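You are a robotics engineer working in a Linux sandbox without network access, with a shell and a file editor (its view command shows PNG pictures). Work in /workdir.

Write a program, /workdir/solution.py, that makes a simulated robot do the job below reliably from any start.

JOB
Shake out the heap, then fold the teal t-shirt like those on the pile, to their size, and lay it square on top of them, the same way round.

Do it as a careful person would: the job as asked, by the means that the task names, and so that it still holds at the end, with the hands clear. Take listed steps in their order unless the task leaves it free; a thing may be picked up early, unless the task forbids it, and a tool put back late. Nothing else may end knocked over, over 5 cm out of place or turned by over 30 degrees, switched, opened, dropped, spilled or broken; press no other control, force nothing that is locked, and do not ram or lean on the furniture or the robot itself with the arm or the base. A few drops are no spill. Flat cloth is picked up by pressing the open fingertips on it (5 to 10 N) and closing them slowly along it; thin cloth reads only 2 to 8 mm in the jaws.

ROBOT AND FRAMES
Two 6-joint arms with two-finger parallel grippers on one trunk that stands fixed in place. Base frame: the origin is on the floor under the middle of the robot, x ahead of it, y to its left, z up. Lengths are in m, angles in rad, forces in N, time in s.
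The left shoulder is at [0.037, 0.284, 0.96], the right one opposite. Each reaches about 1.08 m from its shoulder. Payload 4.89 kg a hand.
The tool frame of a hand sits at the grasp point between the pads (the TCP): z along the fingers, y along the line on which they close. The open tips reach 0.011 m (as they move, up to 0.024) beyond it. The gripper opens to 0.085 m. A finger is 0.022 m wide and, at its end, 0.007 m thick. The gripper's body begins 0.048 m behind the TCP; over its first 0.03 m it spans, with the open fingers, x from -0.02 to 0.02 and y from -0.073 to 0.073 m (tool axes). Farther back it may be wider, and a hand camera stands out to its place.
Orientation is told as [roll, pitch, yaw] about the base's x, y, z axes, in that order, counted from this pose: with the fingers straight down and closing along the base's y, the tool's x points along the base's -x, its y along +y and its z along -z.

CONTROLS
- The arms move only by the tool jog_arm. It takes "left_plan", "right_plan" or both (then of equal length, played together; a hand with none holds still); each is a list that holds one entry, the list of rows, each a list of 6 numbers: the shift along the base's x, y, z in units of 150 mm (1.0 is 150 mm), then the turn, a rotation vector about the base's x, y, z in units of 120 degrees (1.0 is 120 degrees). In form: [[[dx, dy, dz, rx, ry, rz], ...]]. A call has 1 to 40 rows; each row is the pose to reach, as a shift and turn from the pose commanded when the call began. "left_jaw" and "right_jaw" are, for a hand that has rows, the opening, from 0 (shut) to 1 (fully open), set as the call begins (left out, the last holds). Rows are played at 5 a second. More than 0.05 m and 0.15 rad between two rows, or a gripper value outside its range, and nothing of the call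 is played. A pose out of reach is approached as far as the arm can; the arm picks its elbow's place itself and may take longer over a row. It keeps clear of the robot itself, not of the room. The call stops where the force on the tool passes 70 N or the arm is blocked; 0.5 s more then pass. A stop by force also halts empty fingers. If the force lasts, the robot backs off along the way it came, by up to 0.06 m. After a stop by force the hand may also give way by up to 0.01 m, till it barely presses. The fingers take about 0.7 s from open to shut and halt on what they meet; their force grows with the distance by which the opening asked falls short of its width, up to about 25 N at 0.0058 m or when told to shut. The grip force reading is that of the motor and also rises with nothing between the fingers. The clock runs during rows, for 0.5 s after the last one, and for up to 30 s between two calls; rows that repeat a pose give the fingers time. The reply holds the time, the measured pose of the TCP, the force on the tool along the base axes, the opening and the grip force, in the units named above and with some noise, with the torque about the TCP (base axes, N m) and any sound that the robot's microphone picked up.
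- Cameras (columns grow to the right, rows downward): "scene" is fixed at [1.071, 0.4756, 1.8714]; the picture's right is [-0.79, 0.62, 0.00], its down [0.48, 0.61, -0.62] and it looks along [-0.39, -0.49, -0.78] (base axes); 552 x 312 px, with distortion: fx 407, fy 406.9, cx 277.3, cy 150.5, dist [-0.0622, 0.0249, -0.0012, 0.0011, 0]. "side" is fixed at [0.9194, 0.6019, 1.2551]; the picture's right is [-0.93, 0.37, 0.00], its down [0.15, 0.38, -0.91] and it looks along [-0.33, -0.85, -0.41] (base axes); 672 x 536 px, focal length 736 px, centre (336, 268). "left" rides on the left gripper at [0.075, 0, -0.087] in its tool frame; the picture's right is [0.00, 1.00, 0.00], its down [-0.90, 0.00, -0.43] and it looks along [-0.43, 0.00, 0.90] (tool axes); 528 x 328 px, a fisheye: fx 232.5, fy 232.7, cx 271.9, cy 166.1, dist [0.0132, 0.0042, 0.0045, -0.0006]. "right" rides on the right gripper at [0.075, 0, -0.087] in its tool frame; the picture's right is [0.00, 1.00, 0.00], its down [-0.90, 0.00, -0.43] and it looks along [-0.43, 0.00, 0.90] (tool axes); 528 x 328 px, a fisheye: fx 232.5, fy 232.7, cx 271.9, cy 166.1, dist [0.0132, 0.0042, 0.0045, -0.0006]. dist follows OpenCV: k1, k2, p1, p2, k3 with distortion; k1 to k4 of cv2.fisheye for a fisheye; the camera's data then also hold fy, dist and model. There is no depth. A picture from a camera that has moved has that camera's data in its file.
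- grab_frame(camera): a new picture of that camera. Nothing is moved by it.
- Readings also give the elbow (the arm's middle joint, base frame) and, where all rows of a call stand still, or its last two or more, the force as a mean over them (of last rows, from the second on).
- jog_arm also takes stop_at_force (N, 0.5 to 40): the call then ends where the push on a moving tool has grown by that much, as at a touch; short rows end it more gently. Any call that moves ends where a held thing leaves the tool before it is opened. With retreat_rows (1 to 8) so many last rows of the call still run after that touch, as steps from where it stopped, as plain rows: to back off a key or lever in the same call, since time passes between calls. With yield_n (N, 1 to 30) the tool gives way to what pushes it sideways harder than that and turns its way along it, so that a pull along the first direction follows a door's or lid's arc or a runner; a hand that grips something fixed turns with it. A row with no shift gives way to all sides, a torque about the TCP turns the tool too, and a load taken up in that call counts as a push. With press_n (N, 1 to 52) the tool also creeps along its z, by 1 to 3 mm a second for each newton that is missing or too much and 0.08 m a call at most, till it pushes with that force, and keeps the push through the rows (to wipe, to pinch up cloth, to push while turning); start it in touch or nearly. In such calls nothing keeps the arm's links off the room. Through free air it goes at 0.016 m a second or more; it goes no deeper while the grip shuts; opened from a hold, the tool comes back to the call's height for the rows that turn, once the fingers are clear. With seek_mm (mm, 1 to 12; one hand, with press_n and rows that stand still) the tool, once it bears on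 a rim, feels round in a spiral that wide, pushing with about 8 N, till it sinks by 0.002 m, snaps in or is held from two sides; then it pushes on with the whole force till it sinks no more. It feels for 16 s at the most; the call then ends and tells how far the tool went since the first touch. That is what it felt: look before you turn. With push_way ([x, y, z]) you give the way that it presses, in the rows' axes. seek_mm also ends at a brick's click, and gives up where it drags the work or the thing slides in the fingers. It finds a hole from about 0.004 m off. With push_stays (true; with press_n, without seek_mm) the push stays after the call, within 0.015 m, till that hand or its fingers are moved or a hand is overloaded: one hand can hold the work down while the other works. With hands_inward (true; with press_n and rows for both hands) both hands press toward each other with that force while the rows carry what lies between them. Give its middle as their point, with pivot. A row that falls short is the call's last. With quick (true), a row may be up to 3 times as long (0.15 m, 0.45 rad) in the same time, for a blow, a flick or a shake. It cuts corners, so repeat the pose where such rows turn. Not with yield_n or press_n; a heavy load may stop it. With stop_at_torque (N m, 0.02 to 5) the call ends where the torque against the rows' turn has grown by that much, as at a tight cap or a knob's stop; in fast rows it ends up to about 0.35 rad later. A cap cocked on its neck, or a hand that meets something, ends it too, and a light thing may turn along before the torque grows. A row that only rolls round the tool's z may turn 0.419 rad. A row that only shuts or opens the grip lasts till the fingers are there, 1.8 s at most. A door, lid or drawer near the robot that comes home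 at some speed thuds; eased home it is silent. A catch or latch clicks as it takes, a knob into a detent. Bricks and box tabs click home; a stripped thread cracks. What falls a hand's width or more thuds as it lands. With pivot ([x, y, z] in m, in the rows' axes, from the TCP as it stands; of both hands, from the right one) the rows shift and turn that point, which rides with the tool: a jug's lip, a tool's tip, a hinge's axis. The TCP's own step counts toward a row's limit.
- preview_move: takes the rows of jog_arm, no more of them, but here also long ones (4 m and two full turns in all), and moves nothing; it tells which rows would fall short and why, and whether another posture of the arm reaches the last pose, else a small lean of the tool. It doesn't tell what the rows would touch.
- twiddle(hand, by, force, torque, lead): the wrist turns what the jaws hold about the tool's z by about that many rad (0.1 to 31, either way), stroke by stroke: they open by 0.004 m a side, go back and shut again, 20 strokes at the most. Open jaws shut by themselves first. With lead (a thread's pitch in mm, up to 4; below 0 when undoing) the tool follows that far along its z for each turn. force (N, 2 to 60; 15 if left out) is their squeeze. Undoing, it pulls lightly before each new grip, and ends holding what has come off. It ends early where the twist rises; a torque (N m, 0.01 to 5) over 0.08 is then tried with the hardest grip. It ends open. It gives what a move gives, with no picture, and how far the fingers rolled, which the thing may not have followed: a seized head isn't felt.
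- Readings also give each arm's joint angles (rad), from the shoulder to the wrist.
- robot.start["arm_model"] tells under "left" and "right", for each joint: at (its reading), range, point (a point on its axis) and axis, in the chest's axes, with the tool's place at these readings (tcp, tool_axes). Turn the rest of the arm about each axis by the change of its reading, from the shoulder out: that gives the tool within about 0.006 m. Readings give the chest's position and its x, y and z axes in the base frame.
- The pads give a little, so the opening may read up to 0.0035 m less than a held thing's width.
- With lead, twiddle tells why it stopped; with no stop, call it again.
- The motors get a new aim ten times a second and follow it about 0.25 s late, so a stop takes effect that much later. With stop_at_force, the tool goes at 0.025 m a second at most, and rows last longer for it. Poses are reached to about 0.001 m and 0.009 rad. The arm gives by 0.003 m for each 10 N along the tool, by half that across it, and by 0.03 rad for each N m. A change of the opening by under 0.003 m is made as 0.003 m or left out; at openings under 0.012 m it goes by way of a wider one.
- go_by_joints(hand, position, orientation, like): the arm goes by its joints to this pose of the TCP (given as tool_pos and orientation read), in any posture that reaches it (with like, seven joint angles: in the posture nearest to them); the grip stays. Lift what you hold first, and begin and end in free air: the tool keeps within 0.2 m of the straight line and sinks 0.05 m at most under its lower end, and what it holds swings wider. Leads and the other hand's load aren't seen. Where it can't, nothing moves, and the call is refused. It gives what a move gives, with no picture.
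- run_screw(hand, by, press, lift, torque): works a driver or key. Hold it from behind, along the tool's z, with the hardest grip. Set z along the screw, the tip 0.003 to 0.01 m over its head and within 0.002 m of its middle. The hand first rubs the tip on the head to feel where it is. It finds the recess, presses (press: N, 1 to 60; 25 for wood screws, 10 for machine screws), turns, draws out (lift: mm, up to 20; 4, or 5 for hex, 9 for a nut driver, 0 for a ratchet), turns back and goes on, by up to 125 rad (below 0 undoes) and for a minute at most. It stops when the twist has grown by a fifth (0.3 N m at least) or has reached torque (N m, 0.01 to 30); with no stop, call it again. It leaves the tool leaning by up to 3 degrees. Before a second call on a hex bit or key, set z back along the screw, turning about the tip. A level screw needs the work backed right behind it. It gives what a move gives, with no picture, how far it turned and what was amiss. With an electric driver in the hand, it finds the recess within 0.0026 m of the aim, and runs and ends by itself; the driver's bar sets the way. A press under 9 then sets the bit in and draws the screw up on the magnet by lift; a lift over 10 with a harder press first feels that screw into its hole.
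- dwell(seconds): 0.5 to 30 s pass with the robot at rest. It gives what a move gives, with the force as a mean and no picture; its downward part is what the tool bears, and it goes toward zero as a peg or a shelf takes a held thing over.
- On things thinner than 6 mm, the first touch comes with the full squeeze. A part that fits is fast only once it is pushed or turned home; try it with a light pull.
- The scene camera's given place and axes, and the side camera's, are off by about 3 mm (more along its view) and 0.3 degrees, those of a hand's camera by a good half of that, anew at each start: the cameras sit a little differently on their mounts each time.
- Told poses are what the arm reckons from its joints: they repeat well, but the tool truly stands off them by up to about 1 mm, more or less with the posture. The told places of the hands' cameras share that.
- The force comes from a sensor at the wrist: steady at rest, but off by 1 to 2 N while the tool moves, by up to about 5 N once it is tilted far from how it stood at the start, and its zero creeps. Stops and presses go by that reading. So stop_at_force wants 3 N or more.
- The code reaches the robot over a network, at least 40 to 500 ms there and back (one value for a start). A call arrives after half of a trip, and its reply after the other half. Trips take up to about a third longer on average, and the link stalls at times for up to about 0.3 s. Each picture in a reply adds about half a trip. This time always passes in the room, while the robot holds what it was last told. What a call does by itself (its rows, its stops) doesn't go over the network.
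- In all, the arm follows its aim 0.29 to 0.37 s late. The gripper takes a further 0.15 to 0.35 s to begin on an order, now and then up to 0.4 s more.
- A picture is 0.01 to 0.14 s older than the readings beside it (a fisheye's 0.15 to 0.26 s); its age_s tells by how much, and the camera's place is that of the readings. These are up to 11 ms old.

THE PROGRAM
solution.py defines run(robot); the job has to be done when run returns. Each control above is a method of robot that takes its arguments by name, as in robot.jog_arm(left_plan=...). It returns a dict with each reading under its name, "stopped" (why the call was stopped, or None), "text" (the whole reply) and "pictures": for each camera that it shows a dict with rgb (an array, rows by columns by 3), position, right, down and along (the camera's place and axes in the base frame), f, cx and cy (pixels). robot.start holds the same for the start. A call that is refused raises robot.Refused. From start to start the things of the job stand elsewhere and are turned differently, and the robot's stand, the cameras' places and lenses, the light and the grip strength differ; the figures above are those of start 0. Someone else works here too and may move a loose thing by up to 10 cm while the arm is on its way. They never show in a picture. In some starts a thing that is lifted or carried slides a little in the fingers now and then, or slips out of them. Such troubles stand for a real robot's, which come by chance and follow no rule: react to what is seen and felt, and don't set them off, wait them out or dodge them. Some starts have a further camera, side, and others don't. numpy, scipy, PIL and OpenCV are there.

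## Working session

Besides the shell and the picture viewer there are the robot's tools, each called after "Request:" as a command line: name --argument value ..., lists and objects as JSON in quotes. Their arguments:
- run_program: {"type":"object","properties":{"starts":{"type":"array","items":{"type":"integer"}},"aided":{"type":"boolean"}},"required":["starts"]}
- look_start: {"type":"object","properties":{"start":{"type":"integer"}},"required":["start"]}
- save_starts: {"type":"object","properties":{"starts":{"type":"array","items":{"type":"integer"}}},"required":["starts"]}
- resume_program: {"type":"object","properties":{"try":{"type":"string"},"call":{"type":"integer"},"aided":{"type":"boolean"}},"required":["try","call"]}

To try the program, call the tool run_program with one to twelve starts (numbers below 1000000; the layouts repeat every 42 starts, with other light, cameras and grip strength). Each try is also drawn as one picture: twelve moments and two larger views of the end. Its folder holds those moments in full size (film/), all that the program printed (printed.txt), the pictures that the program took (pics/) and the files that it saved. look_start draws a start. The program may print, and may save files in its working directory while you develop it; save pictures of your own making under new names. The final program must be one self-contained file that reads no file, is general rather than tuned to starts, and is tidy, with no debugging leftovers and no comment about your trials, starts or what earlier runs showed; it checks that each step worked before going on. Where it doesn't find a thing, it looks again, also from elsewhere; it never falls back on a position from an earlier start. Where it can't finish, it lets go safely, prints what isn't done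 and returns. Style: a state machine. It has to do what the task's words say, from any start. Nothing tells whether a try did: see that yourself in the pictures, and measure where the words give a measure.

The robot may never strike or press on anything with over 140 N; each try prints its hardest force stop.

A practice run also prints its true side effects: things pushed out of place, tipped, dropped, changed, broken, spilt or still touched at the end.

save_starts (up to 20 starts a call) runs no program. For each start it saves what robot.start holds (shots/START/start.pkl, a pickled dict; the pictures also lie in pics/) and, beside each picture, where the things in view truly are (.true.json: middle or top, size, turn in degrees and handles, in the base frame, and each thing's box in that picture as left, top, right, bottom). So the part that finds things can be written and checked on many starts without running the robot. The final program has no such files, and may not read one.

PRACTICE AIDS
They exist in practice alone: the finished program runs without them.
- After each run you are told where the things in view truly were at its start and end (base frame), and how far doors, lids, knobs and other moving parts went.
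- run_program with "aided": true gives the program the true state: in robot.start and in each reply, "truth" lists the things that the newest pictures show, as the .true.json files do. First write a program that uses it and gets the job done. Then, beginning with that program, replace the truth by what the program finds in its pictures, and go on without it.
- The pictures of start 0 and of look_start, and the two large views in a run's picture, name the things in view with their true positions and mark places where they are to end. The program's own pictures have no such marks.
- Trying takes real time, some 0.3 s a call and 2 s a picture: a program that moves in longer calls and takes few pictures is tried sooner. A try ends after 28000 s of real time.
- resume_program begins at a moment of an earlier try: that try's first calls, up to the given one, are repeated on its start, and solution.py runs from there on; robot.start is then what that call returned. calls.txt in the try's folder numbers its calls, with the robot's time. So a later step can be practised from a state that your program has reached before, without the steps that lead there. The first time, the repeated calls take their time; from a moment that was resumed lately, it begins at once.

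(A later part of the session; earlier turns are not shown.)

```bash
cd /workdir && sed -n 260,500p dev/job.py
```

```text
        on_pile = np.linalg.norm(self.pile.cells - xy, axis=1).min() < 0.03
        pose = self.rig.arm["right"].pinch_pose(self.above(xy, 0), [0, 1])
        if not pose:
            raise GiveUp("the shirt lies out of reach")
        self.pinch({"right": (xy, pose[1])}, 0.05, 0.03 + on_pile * (self.pile_top - self.table), {"left": self.parked("left")})
        return self.put_down

    def hang(self, aims):
        """Lifts the shirt by both hands in front of the table, draws it out toward the aims and shakes it."""
        rig = self.rig
        line, span = rig.tip["left"] - rig.tip["right"], aims["left"] - aims["right"]
        spin = (heading(span) - heading(line) + math.pi) % math.tau - math.pi
        centre, share = (aims["left"] + aims["right"]) / 2, min(1, (np.linalg.norm(line) - 0.005) / np.linalg.norm(span))
        self.move({h: [(rig.tip[h] + [-0.02, 0, 0.12], None),
                       (centre + SIDE[h] * share * span / 2, upright(np.clip(heading(-rig.R[h][:2, 0]) + spin, -2.2, 2.2)))] for h in HANDS})
        if share < 0.98:
            taut = not rig.move({h: [(aims[h], None)] for h in HANDS}, step=0.004, stop_at_force=3)
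            self.check(True)
            if taut:
                self.move({h: [(rig.tip[h] - SIDE[h] * 0.006 * unit(span), None)] for h in HANDS})
        self.shake(*V["shake"])
        log("hung", np.linalg.norm(line), np.linalg.norm(rig.tip["left"] - rig.tip["right"]))

    def spread(self):
        """Holds the shirt by two opposite corners and drags it onto the table, which bares a sleeve."""
        rig = self.rig
        self.pinch({"right": self.free_end}, V["w"])
        reach = min(0.53, np.linalg.norm(rig.tip["left"] - rig.tip["right"]) + 0.06)
        self.hang({h: self.above([self.edge - 0.1, self.middle + 0.04 + SIDE[h] * reach / 2], 0.36) for h in HANDS})
        y = {h: rig.tip[h][1] for h in HANDS}
        self.move({h: [(self.above([self.edge - 0.08, y[h]], 0.1), None), (self.above([self.edge + 0.33, y[h]], 0.05), None),
                       (self.above([self.edge + 0.36, y[h]], 0.025), None)] for h in HANDS})
        self.let_go(HANDS)
        return self.inspect

    def side_grips(self, flank):
        """Grips on a flank's sleeve and hem corner: the sleeve's hand, the grips, the sleeve grip's place in the pattern."""
        sleeve_hand, hem_hand = HANDS if flank.tip[1] > flank.hem[1] else HANDS[::-1]
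        hem_grip = flank.hem[0] > self.edge - 0.005 and self.corner_grip(hem_hand, flank.hem, flank.hem_way)
        for steps in range(30 if hem_grip else 0):
            corner, out = flank.shoulder(steps)
            sleeve_grip = corner[0] > self.edge - 0.002 and self.corner_grip(sleeve_hand, corner, out)
            if sleeve_grip:
                return sleeve_hand, {sleeve_hand: sleeve_grip, hem_hand: hem_grip}, SLEEVE_TIP + steps * STEP * unit(NECK_POINT - SLEEVE_TIP)
        return None

    def hang_by_side(self):
        """Shakes the shirt by one side and drags it flat onto the table, that side first."""
        rig = self.rig
        sleeve_hand, grips, spot = self.side_grips(self.flank)
        hem_hand = HANDS[sleeve_hand == "left"]
        off = {sleeve_hand: spot[0] - 0.026, hem_hand: HEM_CORNER[0] - 0.013}
        y = {sleeve_hand: self.middle + SIDE[sleeve_hand] * (0.212 - spot[1]), hem_hand: self.middle - SIDE[sleeve_hand] * 0.21}
        self.pinch(grips, V["w"])
        self.hang({h: self.above([self.edge - 0.1, y[h]], 0.2 + off[h]) for h in HANDS})
        y = {h: rig.tip[h][1] for h in HANDS}
        centre = min(self.edge + V["centre"], *(rig.arm[h].farthest(y[h], self.table + 0.05) - off[h] for h in HANDS))
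        ends = {h: rig.arm[h].skimming(self.above([centre + off[h], y[h]], 0.015), rig.R[h]) for h in HANDS}
        for h in HANDS:
            ends[h][0] -= lifted_by(ends[h][2] - self.table)
        self.move({h: [(self.above([self.edge - 0.24 + off[h], y[h]], 0.09), None), (ends[h] + [-0.07, 0, 0.015], None), (ends[h], None)] for h in HANDS})
        log("flat lay", centre, sleeve_hand, spot, ends["left"], ends["right"])
        self.let_go(HANDS)
        return self.inspect

    def fold_side(self):
        """Folds one side in; the near side is first drawn to the table's edge, to bring the far one within reach."""
        rig = self.rig
        out, crease, collar = self.crease
        sleeve_hand, grips, _ = self.side_grips(self.flank)
        flaps = {h: max(V["minflap"], xy @ out - crease - (V["as"] if h == sleeve_hand else V["ah"])) for h, (xy, _) in grips.items()}
        feet = {h: xy - flaps[h] * out for h, (xy, _) in grips.items()}
        log("fold_side", out, sleeve_hand, flaps["left"], flaps["right"])
        self.pinch(grips, V["w"])
        if out[0] < 0:
            along = self.shirt.cells @ across(-out)
            feet = {h: np.array([self.edge + 0.03, self.middle + feet[h] @ across(-out) - (along.min() + along.max()) / 2]) for h in HANDS}
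            out = np.array([-1.0, 0])
            self.move({h: [(rig.tip[h] + [-0.01, 0, 0.018], None), (self.above(feet[h] + flaps[h] * out, 0.02), None)] for h in HANDS}, step=0.035)
        self.fold_over(feet, -out, flaps, 0.032, V["swing"])
        if collar is None:
            return self.inspect
        self.block = strip = Block(self.look(0.008), np.array([0, SIDE[sleeve_hand]]))
        log("strip", strip.length, strip.width, strip.bulge, strip.fill, np.ptp(strip.sides, axis=1))
        if abs(strip.width - self.pile.width) > 0.02 or strip.bulge > 0.025 or strip.length < 0.4:
            raise Setback("the side folds are uneven")
        return self.fold_in_half

    def fold_in_half(self):
        """Lays the hem up to the collar."""
        strip = self.block
        near, far = sorted((1, -1), key=lambda s: s * strip.aside[0])
        crease = strip.front - self.pile.length - 0.008
        grips, feet, flaps = {}, {}, {}
        for hand, s in (("left", far), ("right", near)):
            side = strip.left if s > 0 else strip.right
            along = strip.back_at(side - 0.03 * s) + 0.008
            off = strip.sides_at(along + 0.012)[s > 0] - s * 0.022
            grips[hand] = (strip.at(along, off), lean([1, 0], 0.5 * (hand == "right")) @ lean(strip.ahead, V["hemtip"]) @ upright())
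            feet[hand], flaps[hand] = strip.at(crease, side - s * 0.022), crease - along - 0.01
        self.pinch(grips, 0.045, 0.008)
        log("hem grip", self.rig.width("left") * 1000, self.rig.width("right") * 1000)
        self.fold_over(feet, strip.ahead, flaps, V["hemdrop"], V["hemswing"])
        self.move({h: [(self.rig.tip[h] + [0, 0, 0.04], None), (self.rig.tip[h] + [0, SIDE[h] * 0.09, 0.11], None)] for h in HANDS})
        self.block = packet = Block(self.look(0.015), strip.ahead)
        log("packet", packet.length, packet.width, packet.bulge, packet.fill, np.ptp(packet.sides, axis=1))
        if abs(packet.length - self.pile.length) > 0.03 or abs(packet.width - self.pile.width) > 0.025 or packet.bulge > 0.025:
            raise Setback("the last fold is uneven")
        return self.place

    def laying_turn(self, hanging, pitch, tip):
        """The right hand's turn over the pile: pitched toward the collar, rolled clear of the wall."""
        collar = self.pile.collar
        for roll in np.arange(0, 0.9, 0.03):
            R = lean(collar, pitch) @ lean(-across(collar), roll) @ hanging
            if self.rig.arm["right"].joints(tip, R[:, 2])[1][:, 1].min() > WALL_SIDE:
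                break
        return R, roll

    def place(self):
        """Lifts the packet by its fold and draws it onto the pile, front up."""
        rig, packet = self.rig, self.block
        self.move({"left": [self.parked("left")]})
        self.find_pile()
        top, front = self.pile_top - self.table, -packet.ahead
        off = np.mean(packet.sides[:3])
        xy = packet.at(packet.back_at(off) + V["deep"], off)
        roll = self.laying_turn(upright(), V["pitch"], self.above(self.pile.centre - 0.14 * self.pile.collar, top))[1]
        square = upright(heading(packet.aside * np.sign(packet.aside[0])))
        self.pinch({"right": (xy, lean(packet.ahead, V["tip"]) @ lean(-across(front), V["preroll"] * roll) @ square)}, V["pw"], 0.012)
        lying = packet.length - V["gather"]
        log("fold grip", rig.width("right") * 1000, roll)

        def pose(back, height, pitch):
            collar = self.pile.collar
            tip = self.above(self.pile.centre + (packet.length / 2 + V["forth"] - back) * collar, top + height)
            hanging = turn(UP, heading(collar) - heading(front)) @ lean(-across(front), V["preroll"] * roll) @ square
            return tip, self.laying_turn(hanging, pitch, tip)[0]

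        beyond = V["beyond"]
        while pose(-beyond, lying, 0)[0][0] > rig.arm["right"].farthest(pose(-beyond, 0, 0)[0][1], self.pile_top + lying) and beyond > -0.06:
            beyond -= 0.01
        path = [(self.above(xy + share * lying * packet.ahead, height), None)
                for share, height in ((0.15, 0.4 * lying), (0.5, 0.8 * lying), (0.75, lying + 0.05))]
        self.move({"right": path + [pose(-beyond, lying + 0.06, 0.3)]}, step=0.035)
        self.watch_pile()
        rig.picture("side", "over") if V["side"] else None
        self.move({"right": [pose(-beyond, lying + 0.005, 0.3), pose(0.3 * lying, 0.77 * lying, 0.5 * V["pitch"]),
                             pose(0.65 * lying, 0.45 * lying, 0.8 * V["pitch"]), pose(lying, V["low"], V["pitch"])]}, step=0.025, hold=1)
        rig.picture("side", "laid") if V["side"] else None
        self.let_go(["right"], 0.03)
        self.move({"right": [pose(lying + 0.04, 0.035, V["pitch"]), pose(lying + 0.05, 0.13, V["pitch"])], "left": [self.parked("left")] * 2})
        self.smoothings = 0
        return self.verify

    def watch_pile(self):
        """Looks with the free hand whether the pile still lies where it was seen."""
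        known = self.pile
        pile = Pile(self.views({"left": (0.62, known.centre[1] + 0.36)}, self.pile_top - 0.005)[0], self.edge)
        log("watch", pile.found and (pile.centre - known.centre, pile.length, pile.width, heading(pile.collar) - heading(known.collar)))
        if pile.found and abs(pile.length - known.length) < 0.025 and abs(pile.width - known.width) < 0.025:
            if np.linalg.norm(pile.centre - known.centre) > 0.02 or pile.collar @ known.collar < math.cos(0.12):
                known.centre, known.collar, known.cells = pile.centre, pile.collar, pile.cells

    def stroke(self, xy, shift, opening):
        """Presses shut fingertips on the shirt on the pile, then parts them across it or draws them along."""
        rig, collar = self.rig, self.pile.collar
        tip = self.above(xy, self.pile_top - self.table + 0.016)
        R = rig.arm["right"].pinch_pose(tip, across(collar))[1]
        self.move({"right": [self.risen("right", 0.12), (tip + 0.06 * UP, R)]}, {"right": 0}, hold=2)
        self.move({"right": [(tip, R)]}, step=0.025)
        rig.stand(["right"], 3, press_n=V["press"])
        rig.move({"right": [(rig.tip["right"] + np.r_[shift, 0], None)]}, {"right": opening}, step=0.008, hold=3 * (opening > 0), press_n=V["press"])
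        self.move({"right": [(rig.tip["right"] + 0.06 * UP, None)]})

    def smooth(self):
        packet = self.block
        middle = (packet.left + packet.right) / 2
        self.smoothings += 1
        if self.smoothings == 1:
            for back in V["spreads"]:
                self.stroke(packet.at(packet.front - back, np.mean(packet.sides_at(packet.front - back))), (0, 0), V["open"])
        else:
            for off in V["lips"]:
                self.stroke(packet.at(packet.back_at(middle + off) + 0.02, middle + off), -0.016 * packet.ahead, 0)
        return self.verify

    def verify(self):
        pile = self.pile
        shirt = Outline(self.views({"right": (pile.centre[0] - 0.08, max(pile.centre[1], -0.33))}, self.pile_top + 0.012))
        rig = self.rig
        rig.picture("side", "end") if V["side"] else None
        if not shirt.found():
            raise Setback("the shirt is not on the pile")
        axes = np.array([pile.collar, across(pile.collar)])
        spans = np.percentile((shirt.cells - pile.centre) @ axes.T, [0.05, 99.95], axis=0)
        errors = spans * [[-1], [1]] - np.array([pile.length, pile.width]) / 2
        self.block = packet = Block(shirt, pile.collar)
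        log("placed", errors.ravel(), packet.length, packet.width, packet.bulge, packet.fill, heading(packet.ahead) - heading(pile.collar), shirt.print_area)
        return self.smooth if self.smoothings < 2 else None

    def put_down(self):
        """Lays down whatever is still held, on the place of work, and opens the hands."""
        rig = self.rig
        self.held = {h for h in self.held if rig.width(h) >= HOLDING}
        if len(self.held) == 1:
            hand, = self.held
            other = HANDS[hand == "left"]
            start = np.array([self.edge + 0.2, self.middle - SIDE[hand] * 0.06])
            self.move({hand: [self.risen(hand, 0.5), (self.above(start, 0.5), upright()), (self.above(start + [0, SIDE[hand] * 0.17], 0.06), None)],
                       other: [self.risen(other), self.parked(other), (None, None)]}, {other: 0.045})
        elif self.held:
            shift = self.edge + 0.3 - max(rig.tip[h][0] for h in HANDS)
            self.move({h: [self.risen(h), (self.above(rig.tip[h][:2] + [shift, 0], 0.05), None)] for h in HANDS})
        self.let_go(HANDS)
        return self.inspect

    def run(self):
        state = self.survey
        while state:
            try:
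                if self.rig.last["t"] > TIME_LIMIT:
                    raise GiveUp("time ran out")
                self.rig.tag = state.__name__
                log("STATE", state.__name__, self.rig.last["t"])
                state = state()
            except Setback as setback:
                log("SETBACK", setback)
                self.setbacks += 1
                if self.setbacks > 12:
                    raise GiveUp(setback)
                state = self.put_down
```

```bash
cd /workdir && cat dev/ends.py dev/sum.sh dev/dry4.py dev/mock.py dev/stages.py; ls runs | tail -14; ls runs/012_start24
```

```text
exec(open('dev/xs.py').read().split("rows=[]")[0])
def line(d):
    fs=sorted(glob.glob(d+'/snap_*')); g=lambda p:[f for f in fs if p in f]; ims=[]
    for f in g('left_fold_in')[-1:]:
        t=truth(L(f)); y=t['centre'][1] if t else 0.1; ims.append(lab(draw(f,(0.90,0.58,y-0.14,y+0.14),0.001,0.76)[0],L(f)))
    for f in g('side_laid')[-1:]: ims.append(crop(f,d,320,0.2))
    for f in g('right_verify')[-3:]: ims.append(endview(f,d))
    for f in g('side_end')[-1:]: ims.append(crop(f,d,320,0.17))
    return np.hstack([cv2.copyMakeBorder(i[:320],0,max(0,320-i.shape[0]),0,2,0) for i in ims]) if ims else None
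rows=[r for i in sys.argv[2].split(',') if (r:=line(f'runs/{sys.argv[1]}_start{i}')) is not None]
W=max(r.shape[1] for r in rows); save(sys.argv[3],np.vstack([cv2.copyMakeBorder(r,0,0,0,W-r.shape[1],0) for r in rows]))
for d in $(ls -dv runs/$1_*); do echo "== ${d#runs/} $(grep '^  #' $d/log.txt | tail -1 | cut -d' ' -f3-5) stops=$(grep -c STOP $d/log.txt) astray=$(grep -c ASTRAY $d/log.txt)"; grep -E '^(STATE|SETBACK|[A-Za-z]*(Error|Up))' $d/log.txt | sed 's/STATE //;s/\.[0-9]*$//;s/SETBACK /!/' | grep -v '^inspect' | tr '\n' ';' | sed 's/string_out/SO/g;s/hang_by_side/HS/g;s/spread/SP/g;s/fold_near_side/NEAR/g;s/fold_in_half/HALF/g;s/put_down/PD/g'; echo; done
import sys,os,re; sys.path.insert(0,'/workdir/dev'); from mock import *
import cv2
os.makedirs('/tmp/dry',exist_ok=True); os.chdir('/tmp/dry')
src=open('/workdir/solution.py').read()
ns={}; exec(src,ns); L=lambda f:pickle.load(open(glob.glob('/workdir/runs/'+f+'*')[0],'rb'))
def mask(f): return ns['Outline']([ns['View'](L(f),0.745)]).mask
M={'heap':mask('007_start1/snap_001'),'diag':mask('008_start1/snap_009'),'fold1':mask('007_start3/snap_012'),'fold2':mask('007_start3/snap_014')}
G=ns['GRID']; M['half']=M['fold2']&(G[...,1]<0.15)
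def poly(P):
    m=np.zeros(G.shape[:2],'u1'); cv2.fillPoly(m,[np.int32([[(y+.66)/.002,(x-.5)/.002] for x,y in P])],1); return m>0
half=[(0,.014),(.03,.01),(.052,0),(.14,.04),(.247,.098),(.203,.185),(.168,.177),(.15,.43)]
full=half+[(-a,b) for a,b in half[::-1]]
T=lambda xc:poly([(xc+a,0.12-0.215+b) for a,b in full])
M['flat']=T(0.85); M['near']=T(0.715)&(G[...,0]>0.622); M['fold2']=M['near']&(G[...,0]<0.81); M['half']=M['fold2']&(G[...,1]<0.125)
cam0=L('007_start1/snap_001')
u,v=np.meshgrid(np.arange(528.),np.arange(328.)); a=(u-cam0['cx'])/cam0['f']; b=(v-cam0['cy'])/cam0['fy']; r=np.hypot(a,b)+1e-9; t=r.copy()
for _ in range(5): t=r/np.polyval([*cam0['dist'][::-1],1],t*t)
RAY=np.dstack([a/r*np.sin(t),b/r*np.sin(t),np.cos(t)])
class M2(Mock):
    def jog_arm(s,**a):
        r=super().jog_arm(**a)
        for h in ('left','right'):
            s.cur[h+'_contact_force']=[0,0,0]
            if 'press_n' in a and h+'_plan' in a:
                p=s.cur[h+'_tool_pos']; R=Rot.from_euler('xyz',s.cur[h+'_orientation']).as_matrix()@ns['DOWN']
                p[2]=(0.782 if np.linalg.norm(np.array(p[:2])-s.pile[:2])<0.12 else 0.741)-0.024*R[2,2]; s.cur[h+'_contact_force']=[0,0,5]
        return dict(s.cur)
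    def grab_frame(s,camera):
        if camera=='side': return dict(pictures={camera:{}})
        fr=sys._getframe(1); names=[]
        while fr:
            names.append(fr.f_code.co_name)
            if fr.f_code.co_name=='run' and 'state' in fr.f_locals: job=fr.f_locals['self']
            fr=fr.f_back
        if 'inspect' in names: key=['heap','diag','flat','near'][min(3,s.ins//2)]; s.ins+=1
        else: key='fold2' if 'fold_side' in names else 'half' if {'fold_in_half','place'}&set(names) else 'line' if 'string_out' in names else 'end' if 'verify' in names else 'heap'
        R=Rot.from_euler('xyz',s.cur[camera+'_orientation']).as_matrix()@ns['DOWN']; pos=np.array(s.cur[camera+'_tool_pos'])+R@[0.075,0,-0.087]
        ax=R@np.array([[0,1,0],[-0.902,0,-0.431],[-0.431,0,0.902]]).T; d=RAY@ax.T
        def hit(z): return pos[:2]+d[...,:2]*((z-pos[2])/np.minimum(d[...,2],-1e-3))[...,None]
        im=np.full((328,528,3),200,'u1'); P=hit(0.743); im[P[...,0]<0.6]=(150,60,20)
        m=poly([(.84,job.middle),(.76,job.middle+.2),(.81,job.middle+.44),(.88,job.middle+.2)]) if key=='line' else M.get(key)
        if m is not None:
            y=P[...,1] if key in('heap','line') else 0.12+s.flip*(P[...,1]-job.middle)
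            im[cv2.remap(m.astype('u1'),((y+.66)/.002).astype('f4'),((P[...,0]-.5)/.002).astype('f4'),0)>0]=(50,140,140)
        dd=ns['way'](math.radians(s.pile[2])); Q=hit(0.777)-s.pile[:2]; al,of=Q@dd,Q@ns['across'](dd); box=(abs(al)<0.108)&(abs(of)<0.09)
        im[box]=(50,140,140) if key=='end' else (200,100,30); im[box&(abs(np.hypot(al-0.105,of)-0.05)<0.003)]//=2
        return dict(pictures={camera:dict(cam0,rgb=im,position=pos,right=ax[:,0],down=ax[:,1],along=ax[:,2])})
cases=[(0,1,(.825,-.406,20)),(1,-1,(.825,-.406,20)),(2,-1,(.98,-.30,23)),(7,1,(.98,-.34,-9)),(4,-1,(.742,-.305,35)),(9,1,(.82,-.297,-29))]
for start,flip,pile in [cases[int(k)] for k in sys.argv[1:]] or cases:
    ns={}; exec(src,ns); ns['TIME_LIMIT']=300; m=M2(ns,start,None); m.flip=flip; m.pile=np.array(pile,float); m.ins=0
    print('=====',start,flip,pile,flush=True); ns['run'](m); sys.stdout.flush()
    os.system('grep -E "^(STATE|SETBACK)" log.txt | cut -c1-40 | sed "s/STATE //;s/\\.[0-9]*$//" | tr "\\n" ";"; grep -A12 Traceback log.txt; echo')
"""kinematic dry run: checks row limits, reach, wall and arm-arm clearance; replays stored pictures"""
import pickle,glob,sys,os,numpy as np,math
from scipy.spatial.transform import Rotation as Rot
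def segdist(a,b,c,d):
    t=np.linspace(0,1,12)[:,None]; return np.linalg.norm((a+(b-a)*t)[:,None]-(c+(d-c)*t)[None],axis=-1).min()
class Mock:
    class Refused(Exception): pass
    def __init__(s,ns,start,pics):
        s.ns=ns; s.start=pickle.load(open(f'/workdir/shots/{start}/start.pkl','rb')); s.cur=dict(s.start); s.pics=pics; s.n=0
        s.arm={h:ns['Arm'](h,s.start) for h in ('left','right')}
    def body(s,h,p,R):
        tip=p+0.024*R[:,2]; sp,J=s.arm[h].joints(tip,R[:,2]); cam=p+R@[0.075,0,-0.087]
        return sp,J,[(J[0],J[1],0.045),(J[1],J[2],0.05),(J[2],J[3],0.05),(J[3],p-0.11*R[:,2],0.045),(p+R@[0,0.05,-0.06],p+R@[0,-0.05,-0.06],0.02),(p-0.06*R[:,2],tip,0.02),(cam,p-0.12*R[:,2],0.02)]
    def jog_arm(s,**a):
        D=np.diag([-1.,1,-1]); st={}; s.n+=1
        for h in ('left','right'):
            p=np.array(s.cur[h+'_tool_pos']); R=Rot.from_euler('xyz',s.cur[h+'_orientation']).as_matrix()@D; st[h]=[(p,R)]
            for r in a.get(h+'_plan',[[]])[0]: st[h].append((p+0.15*np.array(r[:3]),Rot.from_rotvec(np.array(r[3:])*2*math.pi/3).as_matrix()@R))
            k=3 if a.get('quick') else 1
            for (p0,R0),(p1,R1) in zip(st[h],st[h][1:]):
                if np.linalg.norm(p1-p0)>0.05*k or Rot.from_matrix(R1@R0.T).magnitude()>0.15*k: print('REFUSED',s.n,h,np.linalg.norm(p1-p0),Rot.from_matrix(R1@R0.T).magnitude())
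            if h+'_jaw' in a: s.cur[h+'_grip_width']=max(0.004,a[h+'_jaw']*0.085)
        n=max(map(len,st.values())); assert n<=41; sp=wall=gap=9; tw=0
        for i in range(n):
            B={h:s.body(h,*v[min(i,len(v)-1)]) for h,v in st.items()}
            sp=min(sp,B['left'][0],B['right'][0]); wall=min(wall,B['right'][1][:,1].min())
            gap=min(gap,min(segdist(a_,b,c,d)-r-q for a_,b,r in B['left'][2] for c,d,q in B['right'][2]))
            for h,v in st.items():
                R=v[min(i,len(v)-1)][1]; l=B[h][1][3]-B[h][1][2]; tw=max(tw,abs(math.atan2(R[:,1]@l,-R[:,0]@l)))
        if sp<0.005 or wall<-0.51 or gap<0.03 or tw>2.8: print(f'call {s.n} t={s.cur["t"]:.0f} spare {sp:.3f} wall {wall:.3f} gap {gap:.3f} twist {tw:.2f}',*[np.round(v[-1][0],2) for v in st.values()])
        for h,v in st.items(): s.cur[h+'_tool_pos']=list(v[-1][0]); s.cur[h+'_orientation']=list(Rot.from_matrix(v[-1][1]@D).as_euler('xyz'))
        s.cur['t']+=0.2*(n-1)+0.8
        return dict(s.cur)
    def grab_frame(s,camera):
        pic,truth=s.pics(camera,s); return dict(pictures={camera:pic},truth=truth)
exec(open('dev/tv.py').read())
def logv(d,key): return [l for l in open(d+'/log.txt') if l.startswith(key)]
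def truth(P): 
    t=[t for t in P.get('truth') or [] if 'teal' in t['name']]; return t[0] if t else {}
def lab(im,P,txt=''):
    t=truth(P); cv2.putText(im,(f"z{t['top_z']:.3f} o{t['lies_open']} " if t else '')+txt,(3,im.shape[0]-5),0,0.45,(0,0,200),1); return im
def pilepose(d):
    v=[float(x) for x in re.findall(r'-?\d+\.?\d*',logv(d,'survey')[0])]; return np.array(v[2:4]),math.radians(v[4]),v[5],v[6]
def endview(f,d,res=0.001):
    c,a,l,w=pilepose(d); P=L(f); im,px=draw(f,(c[0]+0.16,c[0]-0.16,c[1]-0.14,c[1]+0.14),res,0.80)
    box=[px(c+way(a)*l/2*i+across(way(a))*w/2*j) for i,j in ((1,1),(1,-1),(-1,-1),(-1,1))]
    cv2.polylines(im,[np.int32(box)],True,(255,255,0),1); return lab(im,P)
def row(d):
    fs=sorted(glob.glob(d+'/snap_*')); g=lambda p:[f for f in fs if p in f]
    ims=[]
    for f in g('left_inspect')[-2:]+g('left_fold_side')[-1:]+g('left_fold_in')[-1:]:
        t=truth(L(f)); y=t['centre'][1] if t else 0.08; wide=0.26 if 'fold_in' not in f else 0.17
        x1,res=(1.12,0.0017) if 'inspect' in f else (0.93,0.0011)
        ims.append(lab(draw(f,(x1,x1-320*res,y-wide,y+wide),res,0.75)[0],L(f)))
    for f in g('right_verify')[:2]: ims.append(endview(f,d))
    return np.hstack([cv2.copyMakeBorder(i[:320],0,max(0,320-i.shape[0]),0,2,0) for i in ims])
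if __name__=='__main__':
    rows=[row(f'runs/{sys.argv[1]}_start{i}') for i in sys.argv[2].split(',')]; W=max(r.shape[1] for r in rows)
    save(sys.argv[3],np.vstack([cv2.copyMakeBorder(r,0,0,0,W-r.shape[1],0) for r in rows]))
010_start12
011_start13
012_start13
012_start16
012_start17
012_start24
012_start25
012_start26
012_start27
012_start28
012_start30
012_start31
012_start33
012_start34
calls.txt
film
film.png
log.txt
pics
printed.txt
snap_001_left_survey.pkl
snap_002_right_survey.pkl
snap_003_right_survey.pkl
snap_004_left_inspect.pkl
snap_005_right_inspect.pkl
snap_006_right_string_out.pkl
snap_007_left_inspect.pkl
snap_008_right_inspect.pkl
snap_009_left_inspect.pkl
snap_010_right_inspect.pkl
snap_011_left_inspect.pkl
snap_012_right_inspect.pkl
snap_013_left_fold_side.pkl
snap_014_right_fold_side.pkl
snap_015_left_fold_in_half.pkl
snap_016_right_fold_in_half.pkl
snap_017_right_place.pkl
snap_018_left_place.pkl
snap_019_side_over.pkl
snap_020_side_laid.pkl
snap_021_right_verify.pkl
snap_022_side_end.pkl
snap_023_right_verify.pkl
snap_024_side_end.pkl
snap_025_right_verify.pkl
snap_026_side_end.pkl
solution.py
```

```bash
cd /workdir && python3 dev/ends.py 012 24,31,28,27,17,26 view/t.png && python3 dev/ends.py 012 33,16,34,13,30 view/t2.png; for s in 24 31 28 27 17 26 33 16 34 13 30; do echo "== $s"; grep -E '^(hem grip|fold grip|placed|packet)' runs/012_start$s/log.txt | cut -c1-130; done; cat runs/012_start24/printed.txt | tail -20
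```

```text
== 24
hem grip 4.0 6.5
packet 0.207 0.171 0.002 0.963 [0.171 0.169 0.168 0.169 0.171 0.171 0.173 0.174 0.172]
fold grip 8.7 0.0
placed [ 0.003  0.004  0.006 -0.014] 0.224 0.164 0.004 0.945 0.075 0.005
placed [ 0.005  0.006  0.007 -0.008] 0.226 0.169 0.003 0.963 0.1 0.005
placed [ 0.011  0.006 -0.001 -0.009] 0.226 0.17 0.001 0.969 0.08 0.005
== 31
hem grip 5.1 2.9
packet 0.211 0.18 0.002 0.956 [0.178 0.176 0.178 0.18  0.181 0.182 0.182 0.182 0.182]
fold grip 7.7 0.0
placed [ 0.01   0.001 -0.014 -0.002] 0.216 0.174 0.008 0.946 -0.016 0.004
placed [ 0.011  0.001 -0.01  -0.002] 0.222 0.176 0.006 0.955 0.029 0.004
placed [ 0.023 -0.001 -0.022 -0.003] 0.222 0.178 0.006 0.961 -0.016 0.005
== 28
hem grip 3.6 4.3
packet 0.216 0.183 0.003 0.961 [0.182 0.182 0.184 0.182 0.182 0.184 0.184 0.188 0.184]
fold grip 6.5 0.09
placed [-0.006  0.006 -0.002 -0.003] 0.218 0.183 0.004 0.947 -0.07 0.005
placed [-0.002  0.007  0.005 -0.003] 0.226 0.185 0.004 0.95 -0.06 0.005
placed [ 0.009  0.01   0.004 -0.004] 0.234 0.184 0.007 0.95 -0.075 0.005
== 27
hem grip 3.5 3.5
packet 0.217 0.173 0.003 0.964 [0.17  0.17  0.17  0.17  0.172 0.174 0.176 0.178 0.178]
fold grip 5.9 0.0
placed [-0.009 -0.006  0.019 -0.008] 0.23 0.17 0.003 0.938 0.03 0.005
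placed [-0.01  -0.001  0.015 -0.011] 0.226 0.172 0.003 0.955 0.001 0.005
placed [-0.    -0.001  0.014 -0.014] 0.232 0.171 0.002 0.941 -0.01 0.005
== 17
hem grip 3.5 2.9
packet 0.214 0.187 0.002 0.962 [0.182 0.184 0.186 0.188 0.188 0.188 0.186 0.19  0.188]
fold grip 7.2 0.54
placed [-0.003  0.01   0.01  -0.015] 0.229 0.171 0.005 0.912 -0.093 0.005
placed [-0.001  0.002  0.003 -0.012] 0.222 0.174 0.004 0.932 -0.039 0.005
placed [ 0.004  0.003  0.001 -0.014] 0.227 0.174 0.002 0.93 -0.035 0.005
== 26
hem grip 3.1 4.4
packet 0.219 0.174 0.003 0.949 [0.175 0.175 0.174 0.176 0.173 0.171 0.174 0.172 0.165]
fold grip 7.3 0.51
placed [ 0.002  0.012  0.023 -0.02 ] 0.242 0.168 0.006 0.879 0.038 0.005
placed [-0.     0.012  0.018 -0.02 ] 0.234 0.171 0.003 0.888 0.048 0.005
placed [ 0.011  0.011  0.005 -0.02 ] 0.235 0.174 0.002 0.915 0.032 0.005
== 33
hem grip 3.2 2.3
packet 0.216 0.168 0.007 0.963 [0.18  0.174 0.168 0.17  0.168 0.168 0.166 0.166 0.164]
fold grip 6.8 0.12
placed [ 0.017  0.009 -0.    -0.003] 0.234 0.178 0.006 0.937 -0.112 0.005
placed [ 0.015 -0.003  0.     0.005] 0.234 0.182 0.004 0.913 -0.008 0.004
placed [ 0.017 -0.003  0.002  0.005] 0.236 0.181 0.003 0.913 -0.008 0.004
== 16
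hem grip 4.0 3.2
packet 0.214 0.176 0.002 0.96 [0.174 0.172 0.172 0.174 0.176 0.176 0.176 0.178 0.178]
fold grip 4.9 0.42
placed [-0.013 -0.     0.025  0.003] 0.228 0.165 0.012 0.929 0.096 0.005
placed [-0.011  0.     0.022  0.01 ] 0.225 0.167 0.011 0.944 0.147 0.005
placed [ 0.    -0.002  0.016  0.009] 0.228 0.17 0.007 0.959 0.159 0.005
== 34
hem grip 2.7 2.0
packet 0.211 0.175 0.003 0.956 [0.174 0.173 0.171 0.175 0.176 0.175 0.176 0.176 0.178]
fold grip 4.7 0.0
placed [-0.017  0.021  0.017 -0.009] 0.219 0.188 0.007 0.896 0.157 0.004
placed [-0.018  0.02   0.027  0.006] 0.226 0.194 0.004 0.885 0.14 0.005
placed [-0.007  0.019  0.019  0.005] 0.229 0.198 0.003 0.891 0.121 0.005
== 13
hem grip 3.6 2.9
packet 0.214 0.176 0.004 0.941 [0.182 0.178 0.176 0.176 0.176 0.176 0.176 0.176 0.174]
fold grip 3.6 0.57
placed [-0.025  0.019  0.021 -0.007] 0.215 0.165 0.02 0.93 0.012 0.006
placed [-0.029  0.014  0.022 -0.005] 0.215 0.165 0.019 0.916 0.052 0.005
placed [-0.025  0.014  0.021 -0.005] 0.217 0.163 0.019 0.934 0.044 0.005
== 30
hem grip 2.8 2.4
packet 0.216 0.186 0.002 0.937 [0.184 0.184 0.185 0.187 0.183 0.187 0.188 0.187 0.174]
fold grip 3.6 0.51
placed [-0.022  0.018  0.031  0.005] 0.226 0.162 0.029 0.962 0.022 0.004
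placed [-0.026  0.011  0.024  0.008] 0.217 0.168 0.024 0.948 0.047 0.005
placed [-0.02   0.009  0.024  0.007] 0.224 0.165 0.022 0.946 0.051 0.005
```

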